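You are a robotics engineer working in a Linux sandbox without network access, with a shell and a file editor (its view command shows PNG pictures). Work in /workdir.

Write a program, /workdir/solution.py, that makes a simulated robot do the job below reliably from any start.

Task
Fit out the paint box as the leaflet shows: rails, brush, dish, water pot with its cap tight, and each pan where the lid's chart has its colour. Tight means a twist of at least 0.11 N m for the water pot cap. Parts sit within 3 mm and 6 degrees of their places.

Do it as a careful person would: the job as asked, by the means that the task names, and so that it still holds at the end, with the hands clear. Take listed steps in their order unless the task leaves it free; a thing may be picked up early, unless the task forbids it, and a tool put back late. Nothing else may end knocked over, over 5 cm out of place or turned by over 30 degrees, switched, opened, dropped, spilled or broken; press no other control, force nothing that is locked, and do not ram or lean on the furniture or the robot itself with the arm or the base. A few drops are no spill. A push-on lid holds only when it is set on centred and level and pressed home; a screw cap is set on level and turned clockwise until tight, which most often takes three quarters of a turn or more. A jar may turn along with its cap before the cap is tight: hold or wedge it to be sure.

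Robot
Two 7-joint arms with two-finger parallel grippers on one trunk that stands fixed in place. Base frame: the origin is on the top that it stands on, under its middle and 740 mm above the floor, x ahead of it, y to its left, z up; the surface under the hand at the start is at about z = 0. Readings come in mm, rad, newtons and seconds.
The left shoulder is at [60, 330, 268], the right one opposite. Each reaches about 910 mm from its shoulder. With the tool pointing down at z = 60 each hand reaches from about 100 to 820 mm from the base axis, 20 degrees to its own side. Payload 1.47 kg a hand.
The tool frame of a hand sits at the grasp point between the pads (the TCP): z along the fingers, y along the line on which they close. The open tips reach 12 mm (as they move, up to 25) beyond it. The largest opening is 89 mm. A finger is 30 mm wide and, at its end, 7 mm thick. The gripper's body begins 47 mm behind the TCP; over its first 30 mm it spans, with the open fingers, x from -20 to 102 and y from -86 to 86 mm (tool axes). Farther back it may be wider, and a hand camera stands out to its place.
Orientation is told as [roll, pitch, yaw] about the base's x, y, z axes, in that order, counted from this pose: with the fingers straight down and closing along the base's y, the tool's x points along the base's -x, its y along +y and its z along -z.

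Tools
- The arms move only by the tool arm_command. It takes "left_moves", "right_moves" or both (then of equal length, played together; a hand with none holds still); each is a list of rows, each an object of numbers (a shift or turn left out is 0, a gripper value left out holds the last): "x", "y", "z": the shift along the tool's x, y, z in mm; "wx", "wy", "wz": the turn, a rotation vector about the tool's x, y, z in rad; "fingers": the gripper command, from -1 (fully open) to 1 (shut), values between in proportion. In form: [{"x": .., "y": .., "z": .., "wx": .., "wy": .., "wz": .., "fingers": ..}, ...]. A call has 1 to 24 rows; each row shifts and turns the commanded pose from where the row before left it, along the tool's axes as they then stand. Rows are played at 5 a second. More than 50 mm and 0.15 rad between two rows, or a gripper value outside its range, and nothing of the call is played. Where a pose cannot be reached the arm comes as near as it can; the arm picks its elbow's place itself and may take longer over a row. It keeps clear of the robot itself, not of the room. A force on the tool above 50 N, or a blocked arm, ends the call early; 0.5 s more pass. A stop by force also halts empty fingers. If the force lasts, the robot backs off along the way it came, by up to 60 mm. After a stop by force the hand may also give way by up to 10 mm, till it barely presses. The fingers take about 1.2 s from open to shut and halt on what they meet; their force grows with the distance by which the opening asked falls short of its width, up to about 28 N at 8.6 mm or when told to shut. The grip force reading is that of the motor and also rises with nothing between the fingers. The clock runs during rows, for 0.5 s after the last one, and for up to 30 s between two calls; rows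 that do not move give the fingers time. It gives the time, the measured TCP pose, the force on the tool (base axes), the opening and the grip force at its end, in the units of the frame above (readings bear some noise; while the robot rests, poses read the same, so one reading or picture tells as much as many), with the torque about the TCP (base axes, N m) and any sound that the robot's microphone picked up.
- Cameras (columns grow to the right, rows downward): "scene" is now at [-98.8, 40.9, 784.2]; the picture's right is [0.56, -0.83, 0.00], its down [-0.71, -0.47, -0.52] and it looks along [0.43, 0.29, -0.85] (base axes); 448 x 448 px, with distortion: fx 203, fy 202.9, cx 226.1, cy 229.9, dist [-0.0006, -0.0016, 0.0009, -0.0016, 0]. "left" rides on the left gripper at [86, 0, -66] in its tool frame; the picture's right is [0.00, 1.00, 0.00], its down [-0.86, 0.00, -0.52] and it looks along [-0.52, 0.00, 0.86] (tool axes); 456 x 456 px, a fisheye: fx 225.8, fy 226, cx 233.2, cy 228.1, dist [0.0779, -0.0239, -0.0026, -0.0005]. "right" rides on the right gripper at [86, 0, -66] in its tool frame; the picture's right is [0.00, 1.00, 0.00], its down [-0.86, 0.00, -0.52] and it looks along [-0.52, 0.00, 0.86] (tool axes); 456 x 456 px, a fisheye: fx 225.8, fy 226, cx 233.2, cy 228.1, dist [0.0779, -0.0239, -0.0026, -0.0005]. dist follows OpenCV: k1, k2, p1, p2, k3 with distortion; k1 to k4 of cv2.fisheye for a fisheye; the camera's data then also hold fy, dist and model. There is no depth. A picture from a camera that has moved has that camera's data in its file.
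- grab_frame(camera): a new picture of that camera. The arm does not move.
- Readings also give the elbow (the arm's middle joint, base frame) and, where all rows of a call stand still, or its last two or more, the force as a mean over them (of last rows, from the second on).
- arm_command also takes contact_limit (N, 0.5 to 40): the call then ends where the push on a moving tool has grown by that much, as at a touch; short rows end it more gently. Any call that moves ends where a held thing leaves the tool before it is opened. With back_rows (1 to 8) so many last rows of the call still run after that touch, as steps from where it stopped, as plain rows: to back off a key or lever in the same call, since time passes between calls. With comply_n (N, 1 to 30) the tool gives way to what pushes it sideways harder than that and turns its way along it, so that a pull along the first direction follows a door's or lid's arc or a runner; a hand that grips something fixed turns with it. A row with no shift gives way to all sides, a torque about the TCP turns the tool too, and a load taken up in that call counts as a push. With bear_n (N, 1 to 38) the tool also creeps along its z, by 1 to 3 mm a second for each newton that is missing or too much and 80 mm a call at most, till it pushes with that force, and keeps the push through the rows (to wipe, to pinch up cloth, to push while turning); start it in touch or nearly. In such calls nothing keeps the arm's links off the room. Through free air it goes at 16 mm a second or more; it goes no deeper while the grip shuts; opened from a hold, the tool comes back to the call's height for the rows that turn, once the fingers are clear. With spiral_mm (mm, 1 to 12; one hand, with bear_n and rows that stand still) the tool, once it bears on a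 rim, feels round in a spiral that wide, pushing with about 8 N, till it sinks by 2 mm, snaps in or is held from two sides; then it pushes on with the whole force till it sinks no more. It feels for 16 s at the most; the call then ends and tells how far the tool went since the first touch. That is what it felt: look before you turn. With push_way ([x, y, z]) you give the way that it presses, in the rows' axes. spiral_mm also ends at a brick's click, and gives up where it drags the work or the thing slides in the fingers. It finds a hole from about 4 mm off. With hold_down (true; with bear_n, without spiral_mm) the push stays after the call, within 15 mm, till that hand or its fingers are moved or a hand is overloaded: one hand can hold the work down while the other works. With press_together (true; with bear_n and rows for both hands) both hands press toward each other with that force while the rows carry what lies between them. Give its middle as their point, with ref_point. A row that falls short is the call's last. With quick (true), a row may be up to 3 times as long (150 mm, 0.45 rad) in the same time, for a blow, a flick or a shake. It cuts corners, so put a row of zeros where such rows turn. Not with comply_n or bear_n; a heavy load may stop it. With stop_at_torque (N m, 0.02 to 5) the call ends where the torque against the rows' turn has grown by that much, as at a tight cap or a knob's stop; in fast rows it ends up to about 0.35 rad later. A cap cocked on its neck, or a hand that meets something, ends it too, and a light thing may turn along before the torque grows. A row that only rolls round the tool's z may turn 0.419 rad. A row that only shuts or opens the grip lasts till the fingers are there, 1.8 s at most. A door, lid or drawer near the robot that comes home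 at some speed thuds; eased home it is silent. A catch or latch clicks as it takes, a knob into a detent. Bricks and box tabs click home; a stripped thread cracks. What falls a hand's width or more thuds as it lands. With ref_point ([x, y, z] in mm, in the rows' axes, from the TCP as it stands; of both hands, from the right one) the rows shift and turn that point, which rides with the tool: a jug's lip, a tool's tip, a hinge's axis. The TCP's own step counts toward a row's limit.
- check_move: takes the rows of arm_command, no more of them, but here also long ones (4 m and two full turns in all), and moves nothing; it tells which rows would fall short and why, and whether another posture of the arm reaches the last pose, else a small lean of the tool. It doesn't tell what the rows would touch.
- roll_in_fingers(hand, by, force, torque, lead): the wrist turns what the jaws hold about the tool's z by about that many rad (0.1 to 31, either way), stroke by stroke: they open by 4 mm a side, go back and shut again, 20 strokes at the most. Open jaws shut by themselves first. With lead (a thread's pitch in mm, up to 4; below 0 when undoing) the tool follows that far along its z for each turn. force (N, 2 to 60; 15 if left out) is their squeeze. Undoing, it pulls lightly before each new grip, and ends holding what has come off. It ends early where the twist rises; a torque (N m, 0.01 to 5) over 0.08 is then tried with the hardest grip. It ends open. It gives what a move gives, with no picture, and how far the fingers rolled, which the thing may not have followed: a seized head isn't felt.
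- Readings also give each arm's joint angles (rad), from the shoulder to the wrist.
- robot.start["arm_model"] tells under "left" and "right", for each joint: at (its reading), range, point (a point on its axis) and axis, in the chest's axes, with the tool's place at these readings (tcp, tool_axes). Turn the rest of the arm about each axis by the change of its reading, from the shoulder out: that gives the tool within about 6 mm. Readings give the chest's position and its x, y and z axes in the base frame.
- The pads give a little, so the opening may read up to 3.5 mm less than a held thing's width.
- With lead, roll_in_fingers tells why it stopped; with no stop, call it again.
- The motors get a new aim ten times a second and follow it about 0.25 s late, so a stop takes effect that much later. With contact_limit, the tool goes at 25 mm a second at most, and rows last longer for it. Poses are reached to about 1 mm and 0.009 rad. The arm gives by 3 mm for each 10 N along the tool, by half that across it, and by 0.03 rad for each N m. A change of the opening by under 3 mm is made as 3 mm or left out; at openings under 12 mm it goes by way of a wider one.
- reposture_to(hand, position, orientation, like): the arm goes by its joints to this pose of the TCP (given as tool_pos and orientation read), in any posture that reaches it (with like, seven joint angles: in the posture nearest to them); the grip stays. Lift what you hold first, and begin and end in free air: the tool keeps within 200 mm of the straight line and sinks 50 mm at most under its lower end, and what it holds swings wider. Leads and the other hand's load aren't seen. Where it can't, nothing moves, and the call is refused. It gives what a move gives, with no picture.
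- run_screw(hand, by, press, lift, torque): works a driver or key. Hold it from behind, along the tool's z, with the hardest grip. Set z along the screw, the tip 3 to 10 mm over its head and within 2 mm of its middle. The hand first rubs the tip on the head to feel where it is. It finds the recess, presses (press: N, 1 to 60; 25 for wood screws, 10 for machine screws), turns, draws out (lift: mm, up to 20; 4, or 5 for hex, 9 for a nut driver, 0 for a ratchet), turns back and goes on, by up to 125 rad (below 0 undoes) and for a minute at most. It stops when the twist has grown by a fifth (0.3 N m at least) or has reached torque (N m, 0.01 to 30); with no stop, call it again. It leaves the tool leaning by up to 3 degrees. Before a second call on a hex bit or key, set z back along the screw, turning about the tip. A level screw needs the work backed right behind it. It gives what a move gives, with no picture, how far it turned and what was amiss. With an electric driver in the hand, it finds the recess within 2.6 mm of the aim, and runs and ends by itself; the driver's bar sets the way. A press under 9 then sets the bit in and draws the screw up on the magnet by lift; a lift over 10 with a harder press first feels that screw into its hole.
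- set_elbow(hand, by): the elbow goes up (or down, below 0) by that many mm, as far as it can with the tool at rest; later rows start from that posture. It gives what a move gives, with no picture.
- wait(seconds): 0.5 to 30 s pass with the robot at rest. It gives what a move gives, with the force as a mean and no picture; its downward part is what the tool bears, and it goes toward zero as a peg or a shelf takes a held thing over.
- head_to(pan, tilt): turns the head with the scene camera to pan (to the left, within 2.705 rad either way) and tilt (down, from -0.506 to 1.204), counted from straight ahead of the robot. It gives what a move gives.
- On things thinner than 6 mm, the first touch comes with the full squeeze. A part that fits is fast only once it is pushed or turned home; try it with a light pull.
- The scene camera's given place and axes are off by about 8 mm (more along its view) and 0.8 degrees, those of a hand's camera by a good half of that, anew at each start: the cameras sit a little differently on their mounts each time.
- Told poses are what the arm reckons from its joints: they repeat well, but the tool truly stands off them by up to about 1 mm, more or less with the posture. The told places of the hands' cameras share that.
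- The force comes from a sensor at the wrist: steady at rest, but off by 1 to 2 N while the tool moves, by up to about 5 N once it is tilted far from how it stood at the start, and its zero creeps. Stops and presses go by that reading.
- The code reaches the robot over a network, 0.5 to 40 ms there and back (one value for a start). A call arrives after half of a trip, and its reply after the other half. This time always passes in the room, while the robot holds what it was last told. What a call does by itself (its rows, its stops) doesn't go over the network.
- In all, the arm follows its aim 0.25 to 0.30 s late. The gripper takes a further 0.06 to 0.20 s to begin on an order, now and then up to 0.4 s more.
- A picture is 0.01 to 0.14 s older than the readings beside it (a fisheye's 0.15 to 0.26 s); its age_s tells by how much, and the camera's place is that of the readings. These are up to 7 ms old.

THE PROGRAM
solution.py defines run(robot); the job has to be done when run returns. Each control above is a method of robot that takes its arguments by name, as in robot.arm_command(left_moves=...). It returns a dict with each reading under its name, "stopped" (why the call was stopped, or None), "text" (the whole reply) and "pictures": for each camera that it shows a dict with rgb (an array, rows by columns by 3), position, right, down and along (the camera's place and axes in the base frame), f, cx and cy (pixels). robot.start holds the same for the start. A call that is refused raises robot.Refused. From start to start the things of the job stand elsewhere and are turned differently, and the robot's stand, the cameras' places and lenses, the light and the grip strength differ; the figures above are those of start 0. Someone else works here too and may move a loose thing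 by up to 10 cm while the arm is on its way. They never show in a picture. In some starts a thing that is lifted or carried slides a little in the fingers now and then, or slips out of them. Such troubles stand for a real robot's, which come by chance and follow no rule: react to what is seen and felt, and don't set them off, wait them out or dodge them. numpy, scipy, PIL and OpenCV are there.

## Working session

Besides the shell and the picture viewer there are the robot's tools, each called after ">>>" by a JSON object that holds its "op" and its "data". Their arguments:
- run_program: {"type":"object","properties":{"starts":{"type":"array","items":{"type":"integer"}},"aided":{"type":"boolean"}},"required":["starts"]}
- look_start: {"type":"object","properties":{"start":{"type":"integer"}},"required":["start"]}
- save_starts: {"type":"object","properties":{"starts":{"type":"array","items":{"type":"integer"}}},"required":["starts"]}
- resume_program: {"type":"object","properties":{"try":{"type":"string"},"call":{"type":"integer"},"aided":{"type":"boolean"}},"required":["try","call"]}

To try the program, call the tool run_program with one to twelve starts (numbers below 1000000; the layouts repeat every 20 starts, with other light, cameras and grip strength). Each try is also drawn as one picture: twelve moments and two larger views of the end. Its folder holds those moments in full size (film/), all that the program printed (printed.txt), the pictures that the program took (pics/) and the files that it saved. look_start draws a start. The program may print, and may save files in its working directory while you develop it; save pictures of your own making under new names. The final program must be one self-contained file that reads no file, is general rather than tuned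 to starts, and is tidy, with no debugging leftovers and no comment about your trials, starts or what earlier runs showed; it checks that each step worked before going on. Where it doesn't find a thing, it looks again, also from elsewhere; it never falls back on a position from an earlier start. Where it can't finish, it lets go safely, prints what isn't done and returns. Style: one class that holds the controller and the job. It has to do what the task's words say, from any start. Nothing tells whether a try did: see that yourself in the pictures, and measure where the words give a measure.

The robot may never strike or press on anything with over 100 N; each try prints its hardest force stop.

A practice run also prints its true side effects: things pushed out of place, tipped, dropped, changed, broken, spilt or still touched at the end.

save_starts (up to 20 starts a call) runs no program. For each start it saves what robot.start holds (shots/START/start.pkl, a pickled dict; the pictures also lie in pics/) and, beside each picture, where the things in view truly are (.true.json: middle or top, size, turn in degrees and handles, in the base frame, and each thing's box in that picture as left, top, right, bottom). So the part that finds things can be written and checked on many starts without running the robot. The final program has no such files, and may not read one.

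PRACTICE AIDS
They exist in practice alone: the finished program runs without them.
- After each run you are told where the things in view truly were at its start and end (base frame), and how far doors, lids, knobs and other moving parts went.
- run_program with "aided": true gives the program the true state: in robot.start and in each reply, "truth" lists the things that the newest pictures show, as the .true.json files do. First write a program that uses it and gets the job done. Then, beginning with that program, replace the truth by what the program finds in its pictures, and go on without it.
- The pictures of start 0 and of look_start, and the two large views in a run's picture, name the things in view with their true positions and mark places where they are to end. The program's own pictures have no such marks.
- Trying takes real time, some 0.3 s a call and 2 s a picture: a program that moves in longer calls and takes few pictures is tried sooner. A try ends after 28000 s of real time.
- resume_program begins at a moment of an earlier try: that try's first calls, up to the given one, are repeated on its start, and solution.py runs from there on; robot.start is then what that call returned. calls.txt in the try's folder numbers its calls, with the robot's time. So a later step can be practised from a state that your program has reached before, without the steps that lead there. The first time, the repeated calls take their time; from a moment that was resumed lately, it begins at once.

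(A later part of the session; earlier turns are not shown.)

View /workdir/pics/all_left.png

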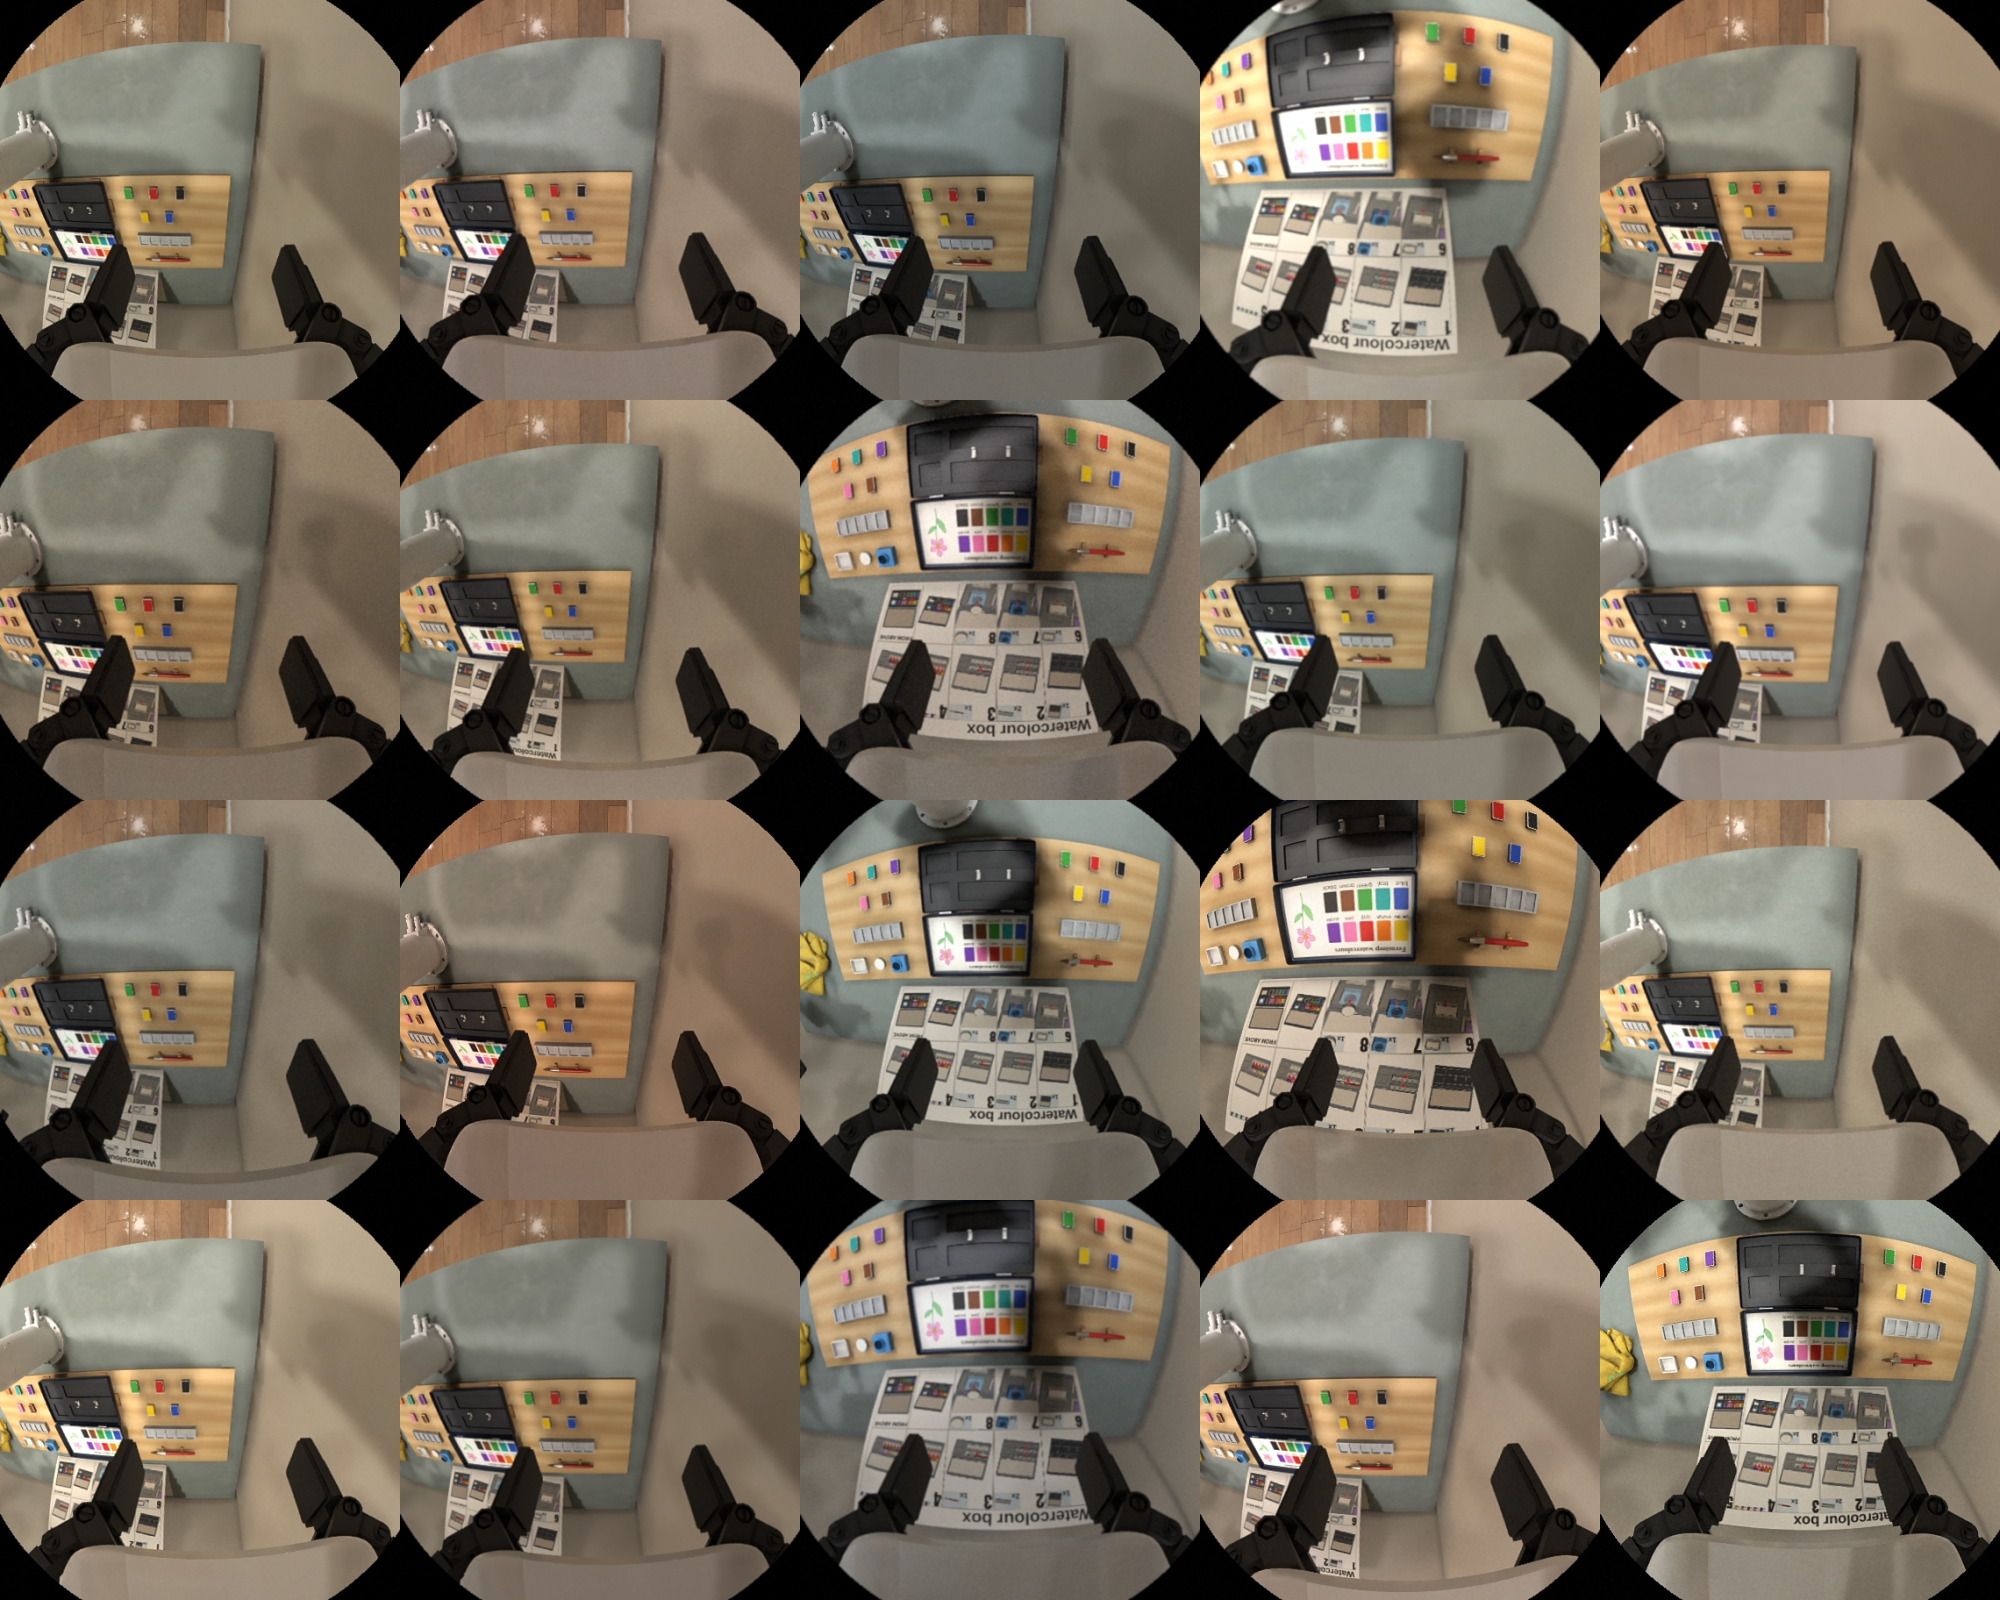

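```bash
cd /workdir; python3 -c "
import json,pickle,numpy as np
ref=None
for s in range(20):
    th={}
    for c in ['scene','left','right']:
        for t in json.load(open(f'shots/{s}/pics/000_{c}.true.json'))['things']:
            th[(t['name'],tuple(t['centre']),t['yaw'],tuple(t['size']))]=t
    d=pickle.load(open(f'shots/{s}/start.pkl','rb'))
    if ref is None: ref=set(th)
    print('==',s,d['left_tool_pos'],d['left_orientation'],d['right_tool_pos'],d['chest position'],d.get('head pan, tilt'), 'diff',set(th)^ref)
    for c in ['scene','left']:
        p=d['pictures'][c]; print('    ',c,p['rgb'].shape,p['position'],p['along'],p['f'],p['cx'],p['cy'],p['model'],p['dist'])
"; python3 -c "
import pickle
print(pickle.load(open('/workdir/shots/3/start.pkl','rb'))['text'])"; python3 -c "
import numpy,scipy,cv2,PIL; print(numpy.__version__,scipy.__version__,cv2.__version__,PIL.__version__)
import matplotlib"
```

```text
== 0 [68.4, 730.7, 329.0] [0.0, 0.0, 0.0] [462.1, 29.4, 316.3] [0.0, -0.0, 268.0] [0.588, 1.025] diff set()
     scene (448, 448, 3) [-98.8  40.9 784.2] [ 0.4327  0.2887 -0.8541] 203.0 226.1 229.9 radial [-0.0006 -0.0016  0.0009 -0.0016  0.    ]
     left (456, 456, 3) [-17.8 730.3 395. ] [ 5.182e-01 -7.000e-04 -8.553e-01] 225.8 233.2 228.1 fisheye [ 0.0779 -0.0239 -0.0026 -0.0005]
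== 1 [69.0, 730.8, 328.9] [0.002, 0.004, -0.008] [462.6, 7.7, 349.7] [-0.1, -0.1, 268.0] [0.611, 0.953] diff set()
     scene (448, 448, 3) [-95.6  45.  789.5] [ 0.4744  0.3315 -0.8155] 205.3 226.1 229.9 radial [-0.0006 -0.0016  0.0009 -0.0016  0.    ]
     left (456, 456, 3) [-17.4 731.4 395. ] [ 0.5128 -0.0023 -0.8585] 225.8 233.2 228.1 fisheye [ 0.0779 -0.0239 -0.0026 -0.0005]
== 2 [68.8, 730.4, 308.7] [0.001, 0.002, -0.002] [388.7, 48.3, 307.0] [-0.1, 0.0, 268.0] [0.595, 1.021] diff set()
     scene (448, 448, 3) [-98.8  41.3 784.3] [ 0.4328  0.2922 -0.8528] 198.5 226.1 229.9 radial [-0.0006 -0.0016  0.0009 -0.0016  0.    ]
     left (456, 456, 3) [-17.7 730.8 374.3] [ 5.17e-01 -7.00e-04 -8.56e-01] 225.8 233.2 228.1 fisheye [ 0.0779 -0.0239 -0.0026 -0.0005]
== 3 [373.5, 520.6, 299.3] [0.0, -0.002, 0.0] [390.1, 31.9, 278.8] [-0.2, -0.1, 268.1] None diff set()
     scene (448, 448, 3) [   8.9 -142.1  853.4] [ 0.3078  0.4755 -0.8241] 516.6 226.1 229.9 radial [-0.0006 -0.0016  0.0009 -0.0016  0.    ]
     left (456, 456, 3) [286.6 520.6 365. ] [ 5.187e-01  7.000e-04 -8.550e-01] 225.8 233.2 228.1 fisheye [ 0.0779 -0.0239 -0.0026 -0.0005]
== 4 [69.0, 730.2, 355.0] [-0.002, 0.0, 0.0] [462.3, 19.7, 341.6] [-0.0, 0.0, 268.1] [0.675, 1.004] diff set()
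     scene (448, 448, 3) [-101.4   47.   785.7] [ 0.4202  0.3361 -0.8429] 195.4 226.1 229.9 radial [-0.0006 -0.0016  0.0009 -0.0016  0.    ]
     left (456, 456, 3) [-17.4 730.5 420.8] [ 5.175e-01 -6.000e-04 -8.557e-01] 225.8 233.2 228.1 fisheye [ 0.0779 -0.0239 -0.0026 -0.0005]
== 5 [68.3, 730.2, 268.0] [0.0, 0.0, 0.0] [387.5, 55.9, 312.6] [-0.1, -0.0, 268.0] None diff set()
     scene (448, 448, 3) [  68.   253.4 1026.4] [ 0.1521  0.0901 -0.9842] 408.6 226.1 229.9 radial [-0.0006 -0.0016  0.0009 -0.0016  0.    ]
     left (456, 456, 3) [-18.3 730.8 333.7] [ 0.5159  0.0017 -0.8566] 225.8 233.2 228.1 fisheye [ 0.0779 -0.0239 -0.0026 -0.0005]
== 6 [69.2, 730.5, 355.5] [0.0, 0.0, -0.002] [389.1, 40.8, 279.7] [-0.0, 0.1, 267.9] None diff set()
     scene (448, 448, 3) [  69.2  257.1 1024.1] [ 0.1553  0.0723 -0.9852] 420.8 226.1 229.9 radial [-0.0006 -0.0016  0.0009 -0.0016  0.    ]
     left (456, 456, 3) [-17.2 730.3 421.5] [ 5.17e-01 -7.00e-04 -8.56e-01] 225.8 233.2 228.1 fisheye [ 0.0779 -0.0239 -0.0026 -0.0005]
== 7 [377.6, 446.6, 321.4] [0.0, -0.002, 0.0] [461.3, 39.6, 265.8] [0.0, -0.1, 268.0] [0.579, 1.021] diff set()
     scene (448, 448, 3) [-98.1  40.4 784.4] [ 0.4378  0.2859 -0.8524] 184.7 226.1 229.9 radial [-0.0006 -0.0016  0.0009 -0.0016  0.    ]
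     left (456, 456, 3) [291.5 446.4 387. ] [ 0.5177  0.0014 -0.8556] 225.8 233.2 228.1 fisheye [ 0.0779 -0.0239 -0.0026 -0.0005]
== 8 [68.6, 730.3, 315.9] [0.0, 0.0, 0.0] [462.1, 27.2, 314.9] [0.2, -0.0, 268.0] None diff set()
     scene (448, 448, 3) [  45.4  213.7 1052.4] [ 0.1844  0.1069 -0.977 ] 429.4 226.1 229.9 radial [-0.0006 -0.0016  0.0009 -0.0016  0.    ]
     left (456, 456, 3) [-18.  730.2 381.8] [ 5.160e-01  3.000e-04 -8.566e-01] 225.8 233.2 228.1 fisheye [ 0.0779 -0.0239 -0.0026 -0.0005]
== 9 [68.7, 730.3, 273.7] [0.0, 0.0, 0.0] [462.0, 18.6, 337.7] [0.1, -0.1, 268.0] None diff set()
     scene (448, 448, 3) [-156.9   53.1 1345.6] [ 0.2716  0.2452 -0.9306] 610.6 226.1 229.9 radial [-0.0006 -0.0016  0.0009 -0.0016  0.    ]
     left (456, 456, 3) [-17.6 730.3 339.9] [ 0.5167  0.0014 -0.8562] 225.8 233.2 228.1 fisheye [ 0.0779 -0.0239 -0.0026 -0.0005]
== 10 [68.8, 730.5, 331.2] [0.0, 0.0, -0.001] [455.4, 82.3, 272.8] [0.1, 0.0, 267.9] [0.756, 0.86] diff set()
     scene (448, 448, 3) [-98.5  57.9 797.1] [ 0.4746  0.4468 -0.7584] 184.3 226.1 229.9 radial [-0.0006 -0.0016  0.0009 -0.0016  0.    ]
     left (456, 456, 3) [-17.9 730.7 397. ] [ 5.180e-01 -7.000e-04 -8.554e-01] 225.8 233.2 228.1 fisheye [ 0.0779 -0.0239 -0.0026 -0.0005]
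== 11 [68.4, 730.4, 279.3] [0.0, 0.0, 0.0] [454.7, 85.5, 262.1] [0.1, 0.1, 268.0] None diff set()
     scene (448, 448, 3) [ 58.1 102.5 985.6] [ 0.2126  0.2253 -0.9508] 396.7 226.1 229.9 radial [-0.0006 -0.0016  0.0009 -0.0016  0.    ]
     left (456, 456, 3) [-17.9 730.2 345.3] [ 0.5175 -0.002  -0.8557] 225.8 233.2 228.1 fisheye [ 0.0779 -0.0239 -0.0026 -0.0005]
== 12 [348.8, 449.2, 356.2] [0.002, -0.002, 0.0] [497.3, 7.2, 286.7] [-0.0, -0.0, 268.0] [0.607, 1.025] diff set()
     scene (448, 448, 3) [-99.5  42.  784.2] [ 0.427   0.2971 -0.8541] 202.2 226.1 229.9 radial [-0.0006 -0.0016  0.0009 -0.0016  0.    ]
     left (456, 456, 3) [262.4 448.6 421.7] [ 5.189e-01  3.000e-04 -8.548e-01] 225.8 233.2 228.1 fisheye [ 0.0779 -0.0239 -0.0026 -0.0005]
== 13 [419.4, 483.7, 254.0] [0.0, 0.002, -0.002] [461.8, 22.1, 289.7] [-0.0, 0.2, 268.0] None diff set()
     scene (448, 448, 3) [4.0000e-01 9.6500e+01 1.0005e+03] [ 0.2583  0.1087 -0.9599] 400.9 226.1 229.9 radial [-0.0006 -0.0016  0.0009 -0.0016  0.    ]
     left (456, 456, 3) [333.1 483.2 319.9] [ 0.516  -0.001  -0.8566] 225.8 233.2 228.1 fisheye [ 0.0779 -0.0239 -0.0026 -0.0005]
== 14 [68.4, 730.3, 355.6] [0.0, 0.0, 0.0] [462.8, 11.5, 310.3] [0.1, -0.2, 268.0] None diff set()
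     scene (448, 448, 3) [  48.9  246.7 1065.3] [ 0.1694  0.0782 -0.9824] 448.7 226.1 229.9 radial [-0.0006 -0.0016  0.0009 -0.0016  0.    ]
     left (456, 456, 3) [-17.8 730.1 421.3] [ 0.5176 -0.0022 -0.8557] 225.8 233.2 228.1 fisheye [ 0.0779 -0.0239 -0.0026 -0.0005]
== 15 [68.3, 730.3, 344.7] [0.0, 0.0, 0.0] [385.5, 68.1, 348.9] [-0.0, 0.0, 267.8] None diff set()
     scene (448, 448, 3) [ 60.7 140.3 998.7] [ 0.1979  0.1892 -0.9618] 393.7 226.1 229.9 radial [-0.0006 -0.0016  0.0009 -0.0016  0.    ]
     left (456, 456, 3) [-18.  729.8 410.3] [ 5.173e-01 -5.000e-04 -8.558e-01] 225.8 233.2 228.1 fisheye [ 0.0779 -0.0239 -0.0026 -0.0005]
== 16 [69.2, 730.1, 308.0] [-0.001, 0.0, -0.002] [388.9, 46.7, 337.6] [0.1, 0.0, 267.9] None diff set()
     scene (448, 448, 3) [  60.8  344.1 1033.9] [ 0.1488  0.0168 -0.9887] 514.4 226.1 229.9 radial [-0.0006 -0.0016  0.0009 -0.0016  0.    ]
     left (456, 456, 3) [-17.5 730.4 373.8] [ 0.5179 -0.0015 -0.8554] 225.8 233.2 228.1 fisheye [ 0.0779 -0.0239 -0.0026 -0.0005]
== 17 [405.2, 448.5, 320.3] [0.0, 0.002, -0.002] [386.8, 60.5, 304.2] [-0.0, 0.1, 268.2] None diff set()
     scene (448, 448, 3) [ 21.4 657.8 970.8] [ 0.2278 -0.2182 -0.9489] 540.2 226.1 229.9 radial [-0.0006 -0.0016  0.0009 -0.0016  0.    ]
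     left (456, 456, 3) [318.8 448.3 386.1] [ 0.5168 -0.     -0.8562] 225.8 233.2 228.1 fisheye [ 0.0779 -0.0239 -0.0026 -0.0005]
== 18 [68.5, 730.3, 305.5] [0.0, 0.0, 0.0] [462.2, 21.3, 329.5] [-0.1, -0.0, 268.1] None diff set()
     scene (448, 448, 3) [  43.6  111.4 1034.3] [ 0.2099  0.2107 -0.9548] 420.4 226.1 229.9 radial [-0.0006 -0.0016  0.0009 -0.0016  0.    ]
     left (456, 456, 3) [-17.8 730.4 371. ] [ 5.171e-01  3.000e-04 -8.560e-01] 225.8 233.2 228.1 fisheye [ 0.0779 -0.0239 -0.0026 -0.0005]
== 19 [351.8, 403.3, 343.7] [0.0, 0.0, 0.002] [388.6, 50.9, 354.3] [-0.1, -0.2, 267.8] [0.7, 0.913] diff set()
     scene (448, 448, 3) [-97.9  52.3 792.7] [ 0.4674  0.3942 -0.7913] 191.0 226.1 229.9 radial [-0.0006 -0.0016  0.0009 -0.0016  0.    ]
     left (456, 456, 3) [264.9 403.1 409.7] [ 0.5177  0.0014 -0.8555] 225.8 233.2 228.1 fisheye [ 0.0779 -0.0239 -0.0026 -0.0005]
clock: 0.0
left_tool_pos: [373.5, 520.6, 299.3]
left_orientation: [0.0, -0.002, 0.0]
left_contact_force: [0.0, 0.0, 0.0]
left_ft_torque: [0.0, 0.0, 0.0]
left_opening: 88.7
left_finger_force: 0.1
left_joint angles: [-0.627, -0.384, 0.066, 2.215, 0.026, 1.309, 2.571]
left_elbow: [13.0, 291.0, 559.0]
right_tool_pos: [390.1, 31.9, 278.8]
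right_orientation: [0.0, 0.0, 0.002]
right_contact_force: [0.0, 0.0, 0.0]
right_ft_torque: [0.0, 0.0, 0.0]
right_opening: 88.7
right_finger_force: 0.1
right_joint angles: [0.745, 0.04, 0.089, 1.847, -0.003, 1.255, -2.309]
right_elbow: [104.0, -282.9, 559.0]
chest position: [-0.2, -0.1, 268.1]
chest axes: [[1.0, -0.0004, 0.0], [0.0004, 1.0, 0.0], [0.0, 0.0, 1.0]]
2.3.5 1.16.1 4.12.0 12.3.0Traceback (most recent call last):
  File "<string>", line 3, in <module>
    import matplotlib
ModuleNotFoundError: No module named 'matplotlib'
```

```bash
cd /workdir; python3 -c "
import pickle,numpy as np,cv2
a=pickle.load(open('shots/13/start.pkl','rb'))['pictures']['left']['rgb']
b=pickle.load(open('shots/17/start.pkl','rb'))['pictures']['scene']['rgb']
a=cv2.resize(a[::-1,::-1],(1000,1000),interpolation=cv2.INTER_CUBIC)
b=cv2.resize(b,(1000,1000),interpolation=cv2.INTER_CUBIC)
cv2.imwrite('pics/v.png',np.hstack([a,b])[...,::-1])
"
```

```text
(no output)
```

View /workdir/pics/v.png

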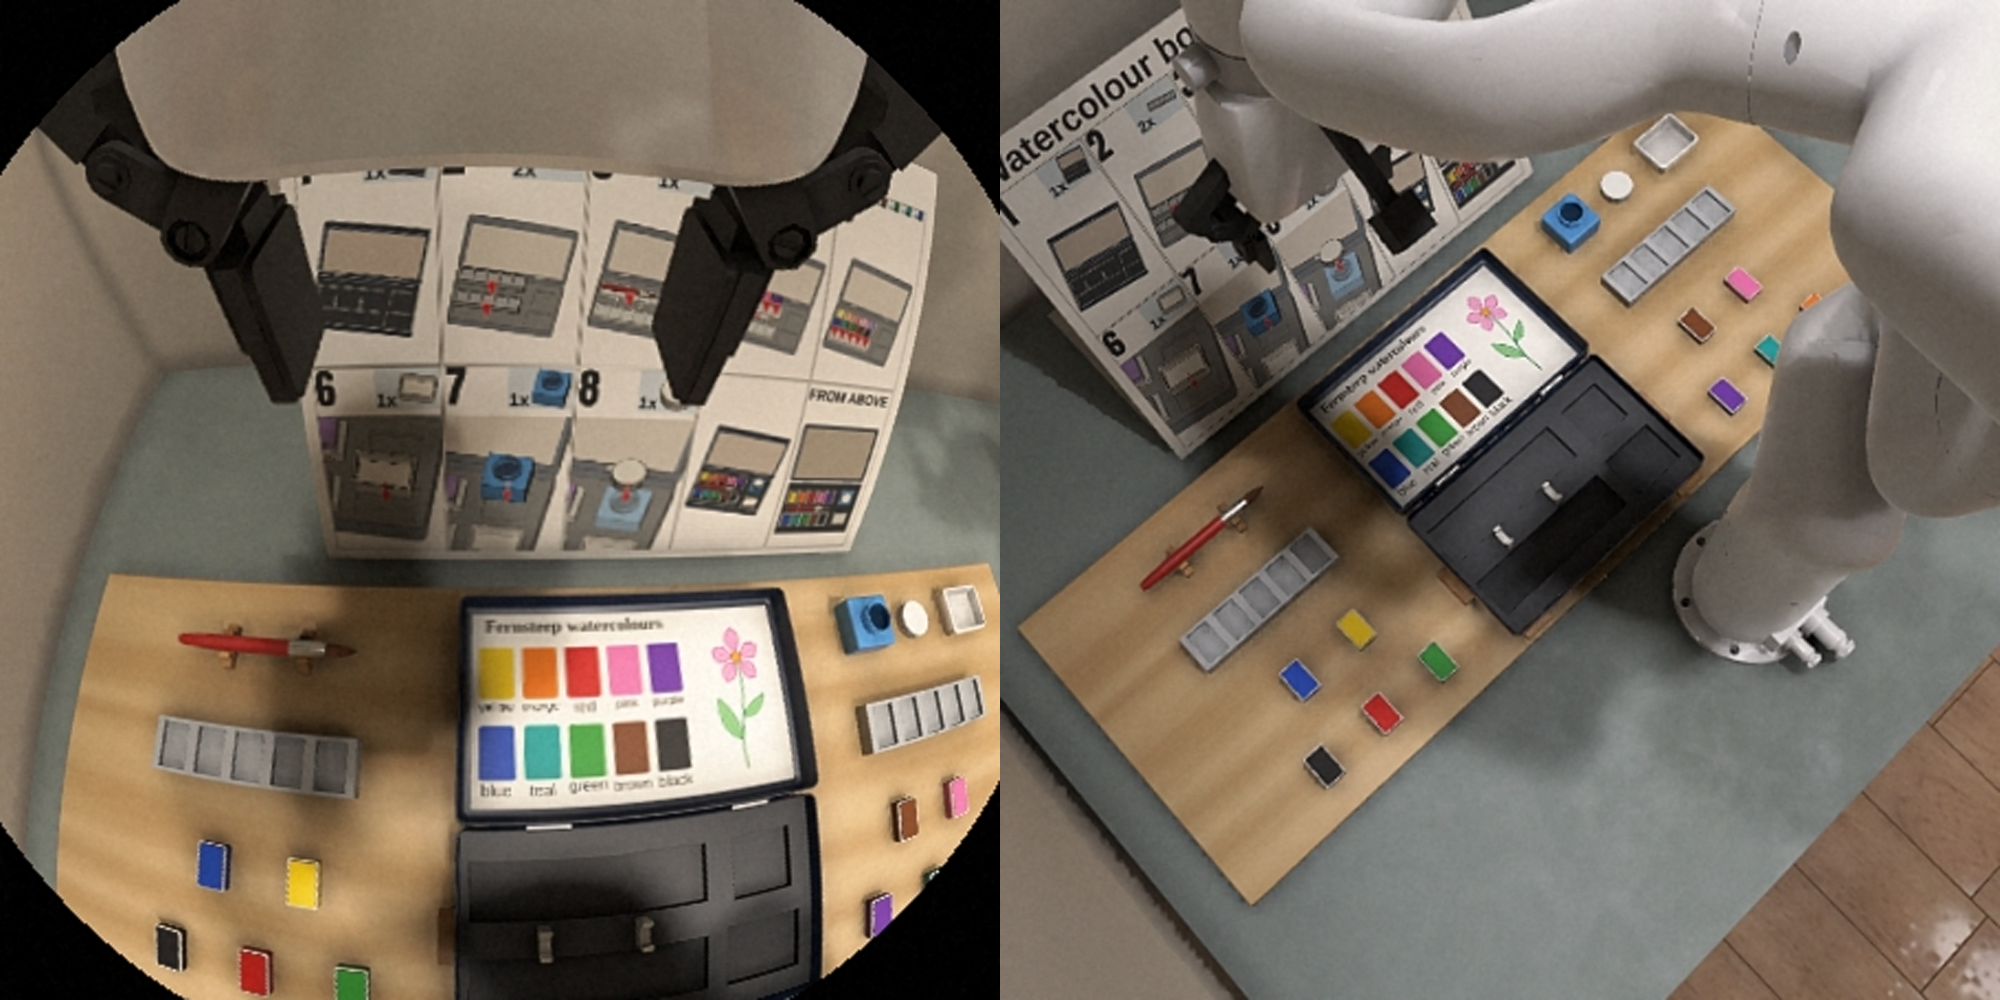

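```bash
mkdir -p /workdir/dev; cd /workdir; cat > dev/geo.py <<'E'
import numpy as np, cv2, json, pickle
from scipy.spatial.transform import Rotation as Rot
def camR(p): return np.column_stack([p['right'],p['down'],p['along']]).astype(float)
def project(p,P):
    P=np.asarray(P,float); q=(P-np.asarray(p['position']))@camR(p)
    k=np.asarray(p['dist'])
    if p['model']=='fisheye':
        r=np.hypot(q[...,0],q[...,1])+1e-9; th=np.arctan2(r,q[...,2]); t2=th*th
        d=th*(1+t2*(k[0]+t2*(k[1]+t2*(k[2]+t2*k[3]))))/r
        x,y=q[...,0]*d,q[...,1]*d
    else:
        x,y=q[...,0]/q[...,2],q[...,1]/q[...,2]
    return np.stack([p['cx']+p['f']*x,p['cy']+p['fy']*y],-1)
def ray(p,uv):
    uv=np.asarray(uv,float); x=(uv[...,0]-p['cx'])/p['f']; y=(uv[...,1]-p['cy'])/p['fy']; k=np.asarray(p['dist'])
    if p['model']=='fisheye':
        d=np.hypot(x,y)+1e-9; th=d.copy()
        for _ in range(20):
            t2=th*th; th=d/(1+t2*(k[0]+t2*(k[1]+t2*(k[2]+t2*k[3]))))
        v=np.stack([x/d*np.sin(th),y/d*np.sin(th),np.cos(th)],-1)
    else:
        v=np.stack([x,y,np.ones_like(x)],-1); v/=np.linalg.norm(v,axis=-1,keepdims=True)
    return v@camR(p).T
def onz(p,uv,z):
    r=ray(p,uv); o=np.asarray(p['position']); return o+r*((z-o[2])/r[...,2])[...,None]
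def tri(obs):
    A=np.zeros((3,3));b=np.zeros(3)
    for p,uv in obs:
        r=ray(p,uv);M=np.eye(3)-np.outer(r,r);A+=M;b+=M@np.asarray(p['position'])
    return np.linalg.solve(A,b)
def ortho(p,x0,x1,y0,y1,z,res):
    # picture up = +x, picture left = +y
    xs=np.arange(x1,x0,-res); ys=np.arange(y1,y0,-res)
    X,Y=np.meshgrid(xs,ys,indexing='ij')
    uv=project(p,np.stack([X,Y,np.full_like(X,z)],-1)).astype(np.float32)
    return cv2.remap(p['rgb'],uv[...,0],uv[...,1],cv2.INTER_CUBIC)
def save(n,im): cv2.imwrite('/workdir/pics/'+n,np.ascontiguousarray(im[...,::-1]) if im.ndim==3 else im)
E
python3 -c "
import sys; sys.path.insert(0,'dev')
from geo import *
a=pickle.load(open('shots/13/start.pkl','rb'))['pictures']['left']
f=lambda u,v:(455.5-u*.456,455.5-v*.456)
for n,uv,z in [('leaf bl',(330,558),0),('leaf br',(850,552),0),('board',(110,575),9),('lid tl',(460,598),25),('lid tr',(783,590),25),('hinge l',(457,825),25),('hinge r',(817,790),25)]: print(n,onz(a,f(*uv),z))
b=pickle.load(open('shots/19/start.pkl','rb'))['pictures']['left']
c=pickle.load(open('shots/3/start.pkl','rb'))['pictures']['left']
s=456/400
print(tri([(b,((1883-1600)*s,(1520-1200)*s)),(c,((1456-1200)*s,354*s))]))
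save('v.png',ortho(b,100,520,0,760,20,0.5))
"
cat > solution.py <<'E'
import os, sys, numpy as np
def run(robot):
    print(os.getcwd(), os.listdir('.'), os.path.exists('/workdir/dev/geo.py'), os.cpu_count())
    print([a for a in dir(robot) if not a.startswith('__')])
    print(robot.start.keys())
    print(robot.start['truth'])
    r=robot.arm_command(left_moves=[{'x':-40,'y':-30}]*8)
    print({k:v for k,v in r.items() if k not in('pictures','truth')}, r['pictures'].keys())
    r=robot.check_move(left_moves=[{'x':190,'y':-150},{'z':290}])
    print(r)
    r=robot.grab_frame(camera='left')
    print({k:v for k,v in r.items() if k not in('pictures','truth')}, r['pictures'].keys())
E
```

```text
leaf bl [476.02298883 596.94137778   0.        ]
leaf br [473.79404581 184.28506569   0.        ]
board [450.68561033 781.85050489   9.        ]
lid tl [438.20278878 500.26713181  25.        ]
lid tr [436.65166274 278.94450511  25.        ]
hinge l [303.83487125 499.95394367  25.        ]
hinge r [301.53494514 281.00890378  25.        ]
[714.31131311 605.94663738 231.46230205]
```

View /workdir/pics/v.png

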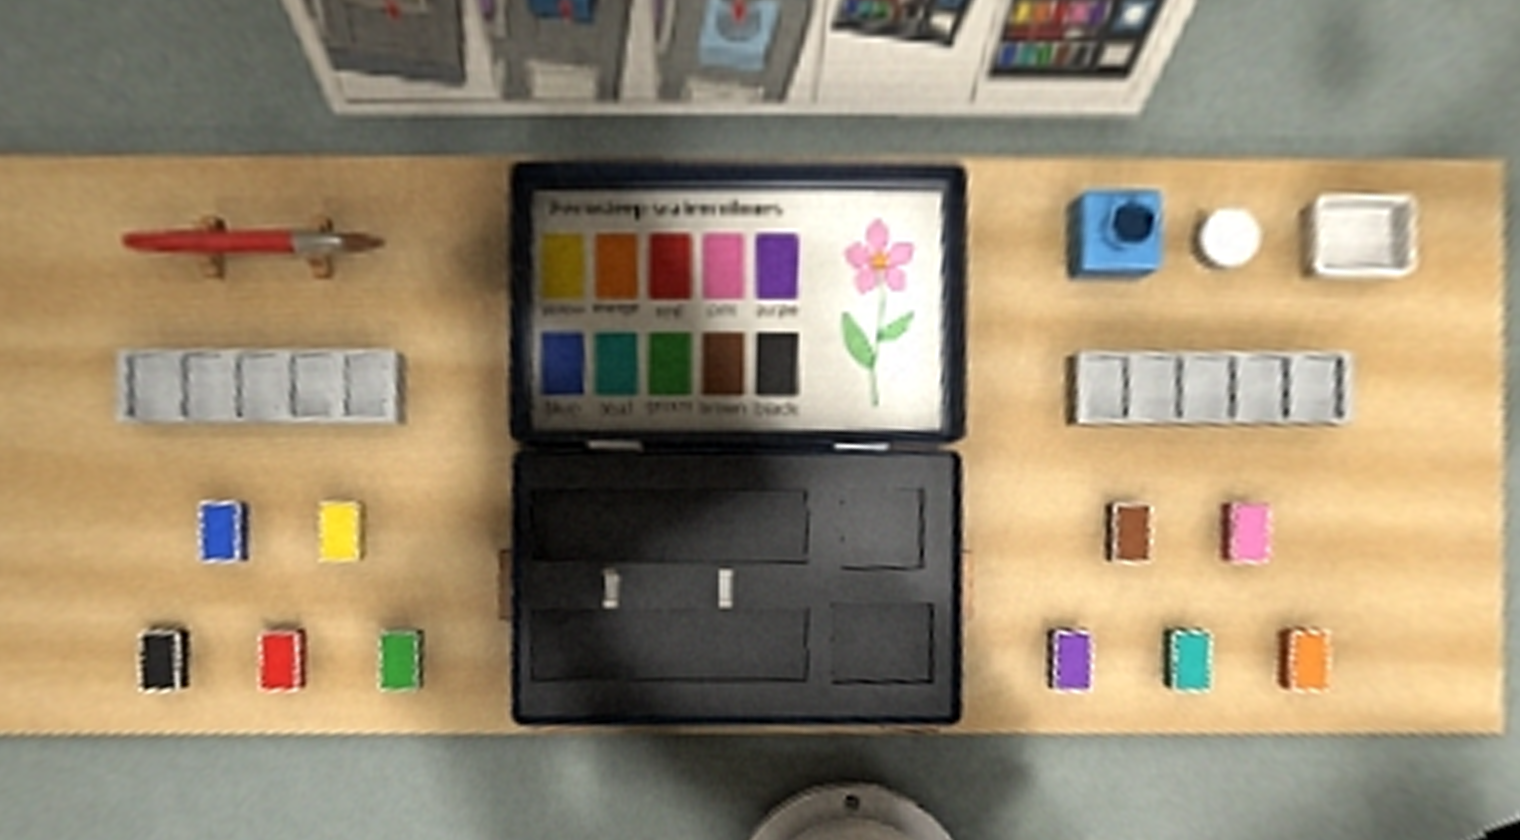

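>>> {"op": "run_program", "data": {"starts": [0], "aided": true}}

```text
start 0: the program ran to its end; ended at 3 s after 3 calls; force stops 0; side effects: none; picture: runs/003_start0/film.png
truly, at the start (base frame, mm): pan rail middle [328.0, 630.0, 16.0], turned -90.0 degrees; pan rail middle [328.0, 150.0, 16.0], turned -90.0 degrees; yellow paint pan middle [255.0, 590.0, 15.0], turned -90.0 degrees; orange paint pan middle [190.0, 100.0, 15.0], turned -90.0 degrees; red paint pan middle [190.0, 620.0, 15.0], turned -90.0 degrees; pink paint pan middle [255.0, 130.0, 15.0], turned -90.0 degrees; purple paint pan middle [190.0, 220.0, 15.0], turned -90.0 degrees; blue paint pan middle [255.0, 650.0, 15.0], turned -90.0 degrees; teal paint pan middle [190.0, 160.0, 15.0], turned -90.0 degrees; green paint pan middle [190.0, 560.0, 15.0], turned -90.0 degrees; brown paint pan middle [255.0, 190.0, 15.0], turned -90.0 degrees; black paint pan middle [190.0, 680.0, 15.0], turned -90.0 degrees; red travel brush middle [400.0, 630.0, 23.0], turned -90.0 degrees; square mixing dish middle [405.0, 75.0, 17.0], turned -90.0 degrees; square water pot middle [405.0, 200.0, 24.0], turned -90.0 degrees; water pot cap middle [405.0, 140.0, 14.0], turned -90.0 degrees
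truly, at the end (base frame, mm): pan rail middle [328.0, 630.0, 16.0], turned -90.0 degrees; pan rail middle [328.0, 150.0, 16.0], turned -90.0 degrees; yellow paint pan middle [255.0, 590.0, 15.0], turned -90.0 degrees; orange paint pan middle [190.0, 100.0, 15.0], turned -90.0 degrees; red paint pan middle [190.0, 620.0, 15.0], turned -90.0 degrees; pink paint pan middle [255.0, 130.0, 15.0], turned -90.0 degrees; purple paint pan middle [190.0, 220.0, 15.0], turned -90.0 degrees; blue paint pan middle [255.0, 650.0, 15.0], turned -90.0 degrees; teal paint pan middle [190.0, 160.0, 15.0], turned -90.0 degrees; green paint pan middle [190.0, 560.0, 15.0], turned -90.0 degrees; brown paint pan middle [255.0, 190.0, 15.0], turned -90.0 degrees; black paint pan middle [190.0, 680.0, 15.0], turned -90.0 degrees; red travel brush middle [400.0, 630.0, 23.0], turned -90.0 degrees; square mixing dish middle [405.0, 75.0, 17.0], turned -90.0 degrees; square water pot middle [405.0, 200.0, 24.0], turned -90.0 degrees; water pot cap middle [405.0, 140.0, 14.0], turned -90.0 degrees
ort by 214.0 mm and 0.0 rad; no clear posture reaches the last pose from here; it does with the tool turned by [-0.367, 0.367, 0.0] rad about the base axes)", 'truth': [{'name': 'pan rail', 'centre': [328.0, 630.0, 16.0], 'size': [139.0, 36.0, 14.0], 'yaw': -90.0, 'tilt': 0, 'foot_top_z': [9.0, 23.0]}, {'name': 'pan rail', 'centre': [328.0, 150.0, 16.0], 'size': [139.0, 36.0, 14.0], 'yaw': -90.0, 'tilt': 0, 'foot_top_z': [9.0, 23.0]}, {'name': 'yellow paint pan', 'centre': [255.0, 590.0, 15.0], 'size': [19.0, 30.0, 12.0], 'yaw': -90.0, 'tilt': 0, 'foot_top_z': [9.0, 21.0]}, {'name': 'orange paint pan', 'centre': [190.0, 100.0, 15.0], 'size': [19.0, 30.0, 12.0], 'yaw': -90.0, 'tilt': 0, 'foot_top_z':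 [9.0, 21.0]}, {'name': 'red paint pan', 'centre': [190.0, 620.0, 15.0], 'size': [19.0, 30.0, 12.0], 'yaw': -90.0, 'tilt': 0, 'foot_top_z': [9.0, 21.0]}, {'name': 'pink paint pan', 'centre': [255.0, 130.0, 15.0], 'size': [19.0, 30.0, 12.0], 'yaw': -90.0, 'tilt': 0, 'foot_top_z': [9.0, 21.0]}, {'name': 'purple paint pan', 'centre': [190.0, 220.0, 15.0], 'size': [19.0, 30.0, 12.0], 'yaw': -90.0, 'tilt': 0, 'foot_top_z': [9.0, 21.0]}, {'name': 'blue paint pan', 'centre': [255.0, 650.0, 15.0], 'size': [19.0, 30.0, 12.0], 'yaw': -90.0, 'tilt': 0, 'foot_top_z': [9.0, 21.0]}, {'name': 'teal paint pan', 'centre': [190.0, 160.0, 15.0], 'size': [19.0, 30.0, 12.0], 'yaw': -90.0, 'tilt': 0, 'foot_top_z': [9.0, 21.0]}, {'name': 'green paint pan', 'centre': [190.0, 560.0, 15.0], 'size': [19.0, 30.0, 12.0], 'yaw': -90.0, 'tilt': 0, 'foot_top_z': [9.0, 21.0]}, {'name': 'brown paint pan', 'centre': [255.0, 190.0, 15.0], 'size': [19.0, 30.0, 12.0], 'yaw': -90.0, 'tilt': 0, 'foot_top_z': [9.0, 21.0]}, {'name': 'black paint pan', 'centre': [190.0, 680.0, 15.0], 'size': [19.0, 30.0, 12.0], 'yaw': -90.0, 'tilt': 0, 'foot_top_z': [9.0, 21.0]}, {'name': 'red travel brush', 'centre': [400.0, 630.0, 23.0], 'size': [130.0, 11.0, 11.0], 'yaw': -90.0, 'tilt': 0, 'foot_top_z': [17.0, 28.0]}, {'name': 'square mixing dish', 'centre': [405.0, 75.0, 17.0], 'size': [50.0, 40.0, 15.0], 'yaw': -90.0, 'tilt': 0, 'foot_top_z': [9.0, 24.0]}, {'name': 'square water pot', 'centre': [405.0, 200.0, 24.0], 'size': [40.0, 40.0, 29.0], 'yaw': -90.0, 'tilt': 0, 'foot_top_z': [9.0, 38.0]}, {'name': 'water pot cap', 'centre': [405.0, 140.0, 14.0], 'size': [30.0, 30.0, 10.0], 'yaw': -90.0, 'tilt': 0, 'foot_top_z': [9.0, 19.0]}], 'pictures': {}}
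{'stopped': None, 'text': 'taken', 'taken': ''} dict_keys(['left'])
```

```bash
cd /workdir; ls runs/003_start0 runs/003_start0/*/; cut -c1-1500 runs/003_start0/printed.txt | grep -v "^\[{'name"; cat runs/003_start0/calls.txt | cut -c1-300
```

```text
runs/003_start0:
calls.txt
film
film.png
pics
printed.txt
solution.py

runs/003_start0/film/:
00_0s.png
01_0s.png
02_0s.png
03_0s.png
04_0s.png
05_0s.png
06_3s.png
07_3s.png
08_3s.png
09_3s.png
10_3s.png
11_3s.png

runs/003_start0/pics/:
000_left.json
000_left.png
000_right.json
000_right.png
000_scene.json
000_scene.png
003_left.json
003_left.png
/workdir/runs/003_start0 ['.link', 'solution.py', 'printed.txt', 'pics'] True 2
['Refused', '_answer', '_n', 'start']
dict_keys(['stopped', 'text', 'clock', 'left_tool_pos', 'left_orientation', 'left_contact_force', 'left_ft_torque', 'left_opening', 'left_finger_force', 'left_joint angles', 'left_elbow', 'right_tool_pos', 'right_orientation', 'right_contact_force', 'right_ft_torque', 'right_opening', 'right_finger_force', 'right_joint angles', 'right_elbow', 'chest position', 'chest axes', 'head pan, tilt', 'truth', 'pictures', 'arm_model'])
{'stopped': None, 'text': "clock: 3.0\nleft_tool_pos: [387.9, 491.4, 329.4]\nleft_orientation: [0.0, 0.0, 0.0]\nleft_contact_force: [-0.2, -0.2, 0.1]\nleft_ft_torque: [0.03, -0.02, 0.01]\nleft_opening: 88.8\nleft_finger_force: 0.0\nleft_joint angles: [-1.225, -0.489, 0.597, 2.121, 0.271, 1.438, 2.423]\nleft_elbow: [53.9, 227.0, 547.0]\nright_tool_pos: [462.0, 29.4, 316.2]\nright_orientation: [0.0, 0.0, -0.002]\nright_contact_force: [0.0, 0.0, 0.0]\nright_ft_torque: [0.0, 0.0, 0.0]\nright_opening: 88.8\nright_finger_force: 0.1\nright_joint angles: [0.627, 0.213, 0.119, 1.527, -0.026, 1.403, -2.393]\nright_elbow: [147.9, -259.1, 542.9]\nleft joints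 allow a turn about the tool's z of: [5.934, -1.571]\nchest position: [0.0, -0.0, 268.0]\nchest axes: [[1.0, 0.0, 0.0], [0.0, 1.0, 0.0], [0.0, 0.0, 1.0]]\nhead pan, tilt: [0.588, 1.025]", 'clock': 3.0, 'left_tool_pos': [387.9, 491.4, 329.4], 'left_orientation': [0.0, 0.0, 0.0], 'left_contact_force': [-0.2, -0.2, 0.1], 'left_ft_torque': [0.03, -0.02, 0.01], 'left_opening': 88.8, 'left_finger_force': 0.0, 'left_joint angles': [-1.225, -0.489, 0.597, 2.121, 0.271, 1.438, 2.423], 'left_elbow': [53.9, 227.0, 547.0], 'right_tool_pos': [462.0, 29.4, 316.2], 'right_orientation': [0.0, 0.0, -0.002], 'right_contact_force': [0.0, 0.0, 0.0], 'right_ft_torque': [0.0, 0.0, 0.0], 'right_opening': 88.8, 'right_finger_force': 0.1, 'right_joint angles': [0.627, 0.213, 0.119, 1.527, -0.026, 1.403, -2.393], 'right_elbow': [147.9, -259.1, 542.9], "left jo
{'stopped': None, 'text': "left hand would fall short: row 2 (row 2: the arm would meet the robot's body; short by 214.0 mm and 0.0 rad; no clear posture reaches the last pose from here; it does with the tool turned by [-0.367, 0.367, 0.0] rad about the base axes)", 'left hand would fall short': "row 2 (row 2: the arm would meet the robot's body; short by 214.0 mm and 0.0 rad; no clear posture reaches the last pose from here; it does with the tool turned by [-0.367, 0.367, 0.0] rad about the base axes)", 'truth': [{'name': 'pan rail', 'centre': [328.0, 630.0, 16.0], 'size': [139.0, 36.0, 14.0], 'yaw': -90.0, 'tilt': 0, 'foot_top_z': [9.0, 23.0]}, {'name': 'pan rail', 'centre': [328.0, 150.0, 16.0], 'size': [139.0, 36.0, 14.0], 'yaw': -90.0, 'tilt': 0, 'foot_top_z': [9.0, 23.0]}, {'name': 'yellow paint pan', 'centre': [255.0, 590.0, 15.0], 'size': [19.0, 30.0, 12.0], 'yaw': -90.0, 'tilt': 0, 'foot_top_z': [9.0, 21.0]}, {'name': 'orange paint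 pan', 'centre': [190.0, 100.0, 15.0], 'size': [19.0, 30.0, 12.0], 'yaw': -90.0, 'tilt': 0, 'foot_top_z': [9.0, 21.0]}, {'name': 'red paint pan', 'centre': [190.0, 620.0, 15.0], 'size': [19.0, 30.0, 12.0], 'yaw': -90.0, 'tilt': 0, 'foot_top_z': [9.0, 21.0]}, {'name': 'pink paint pan', 'centre': [255.0, 130.0, 15.0], 'size': [19.0, 30.0, 12.0], 'yaw': -90.0, 'tilt': 0, 'foot_top_z': [9.0, 21.0]}, {'name': 'purple paint pan', 'centre': [190.0, 220.0, 15.0], 'size': [19.0, 30.0, 12.0], 'yaw': -90.0, 'tilt': 0, 'foot_top_z': [9.0, 21.0]}, {'nam
{'stopped': None, 'text': 'taken', 'taken': ''} dict_keys(['left'])
1 3.0 s arm_command
2 3.0 s check_move
3 3.0 s grab_frame
```

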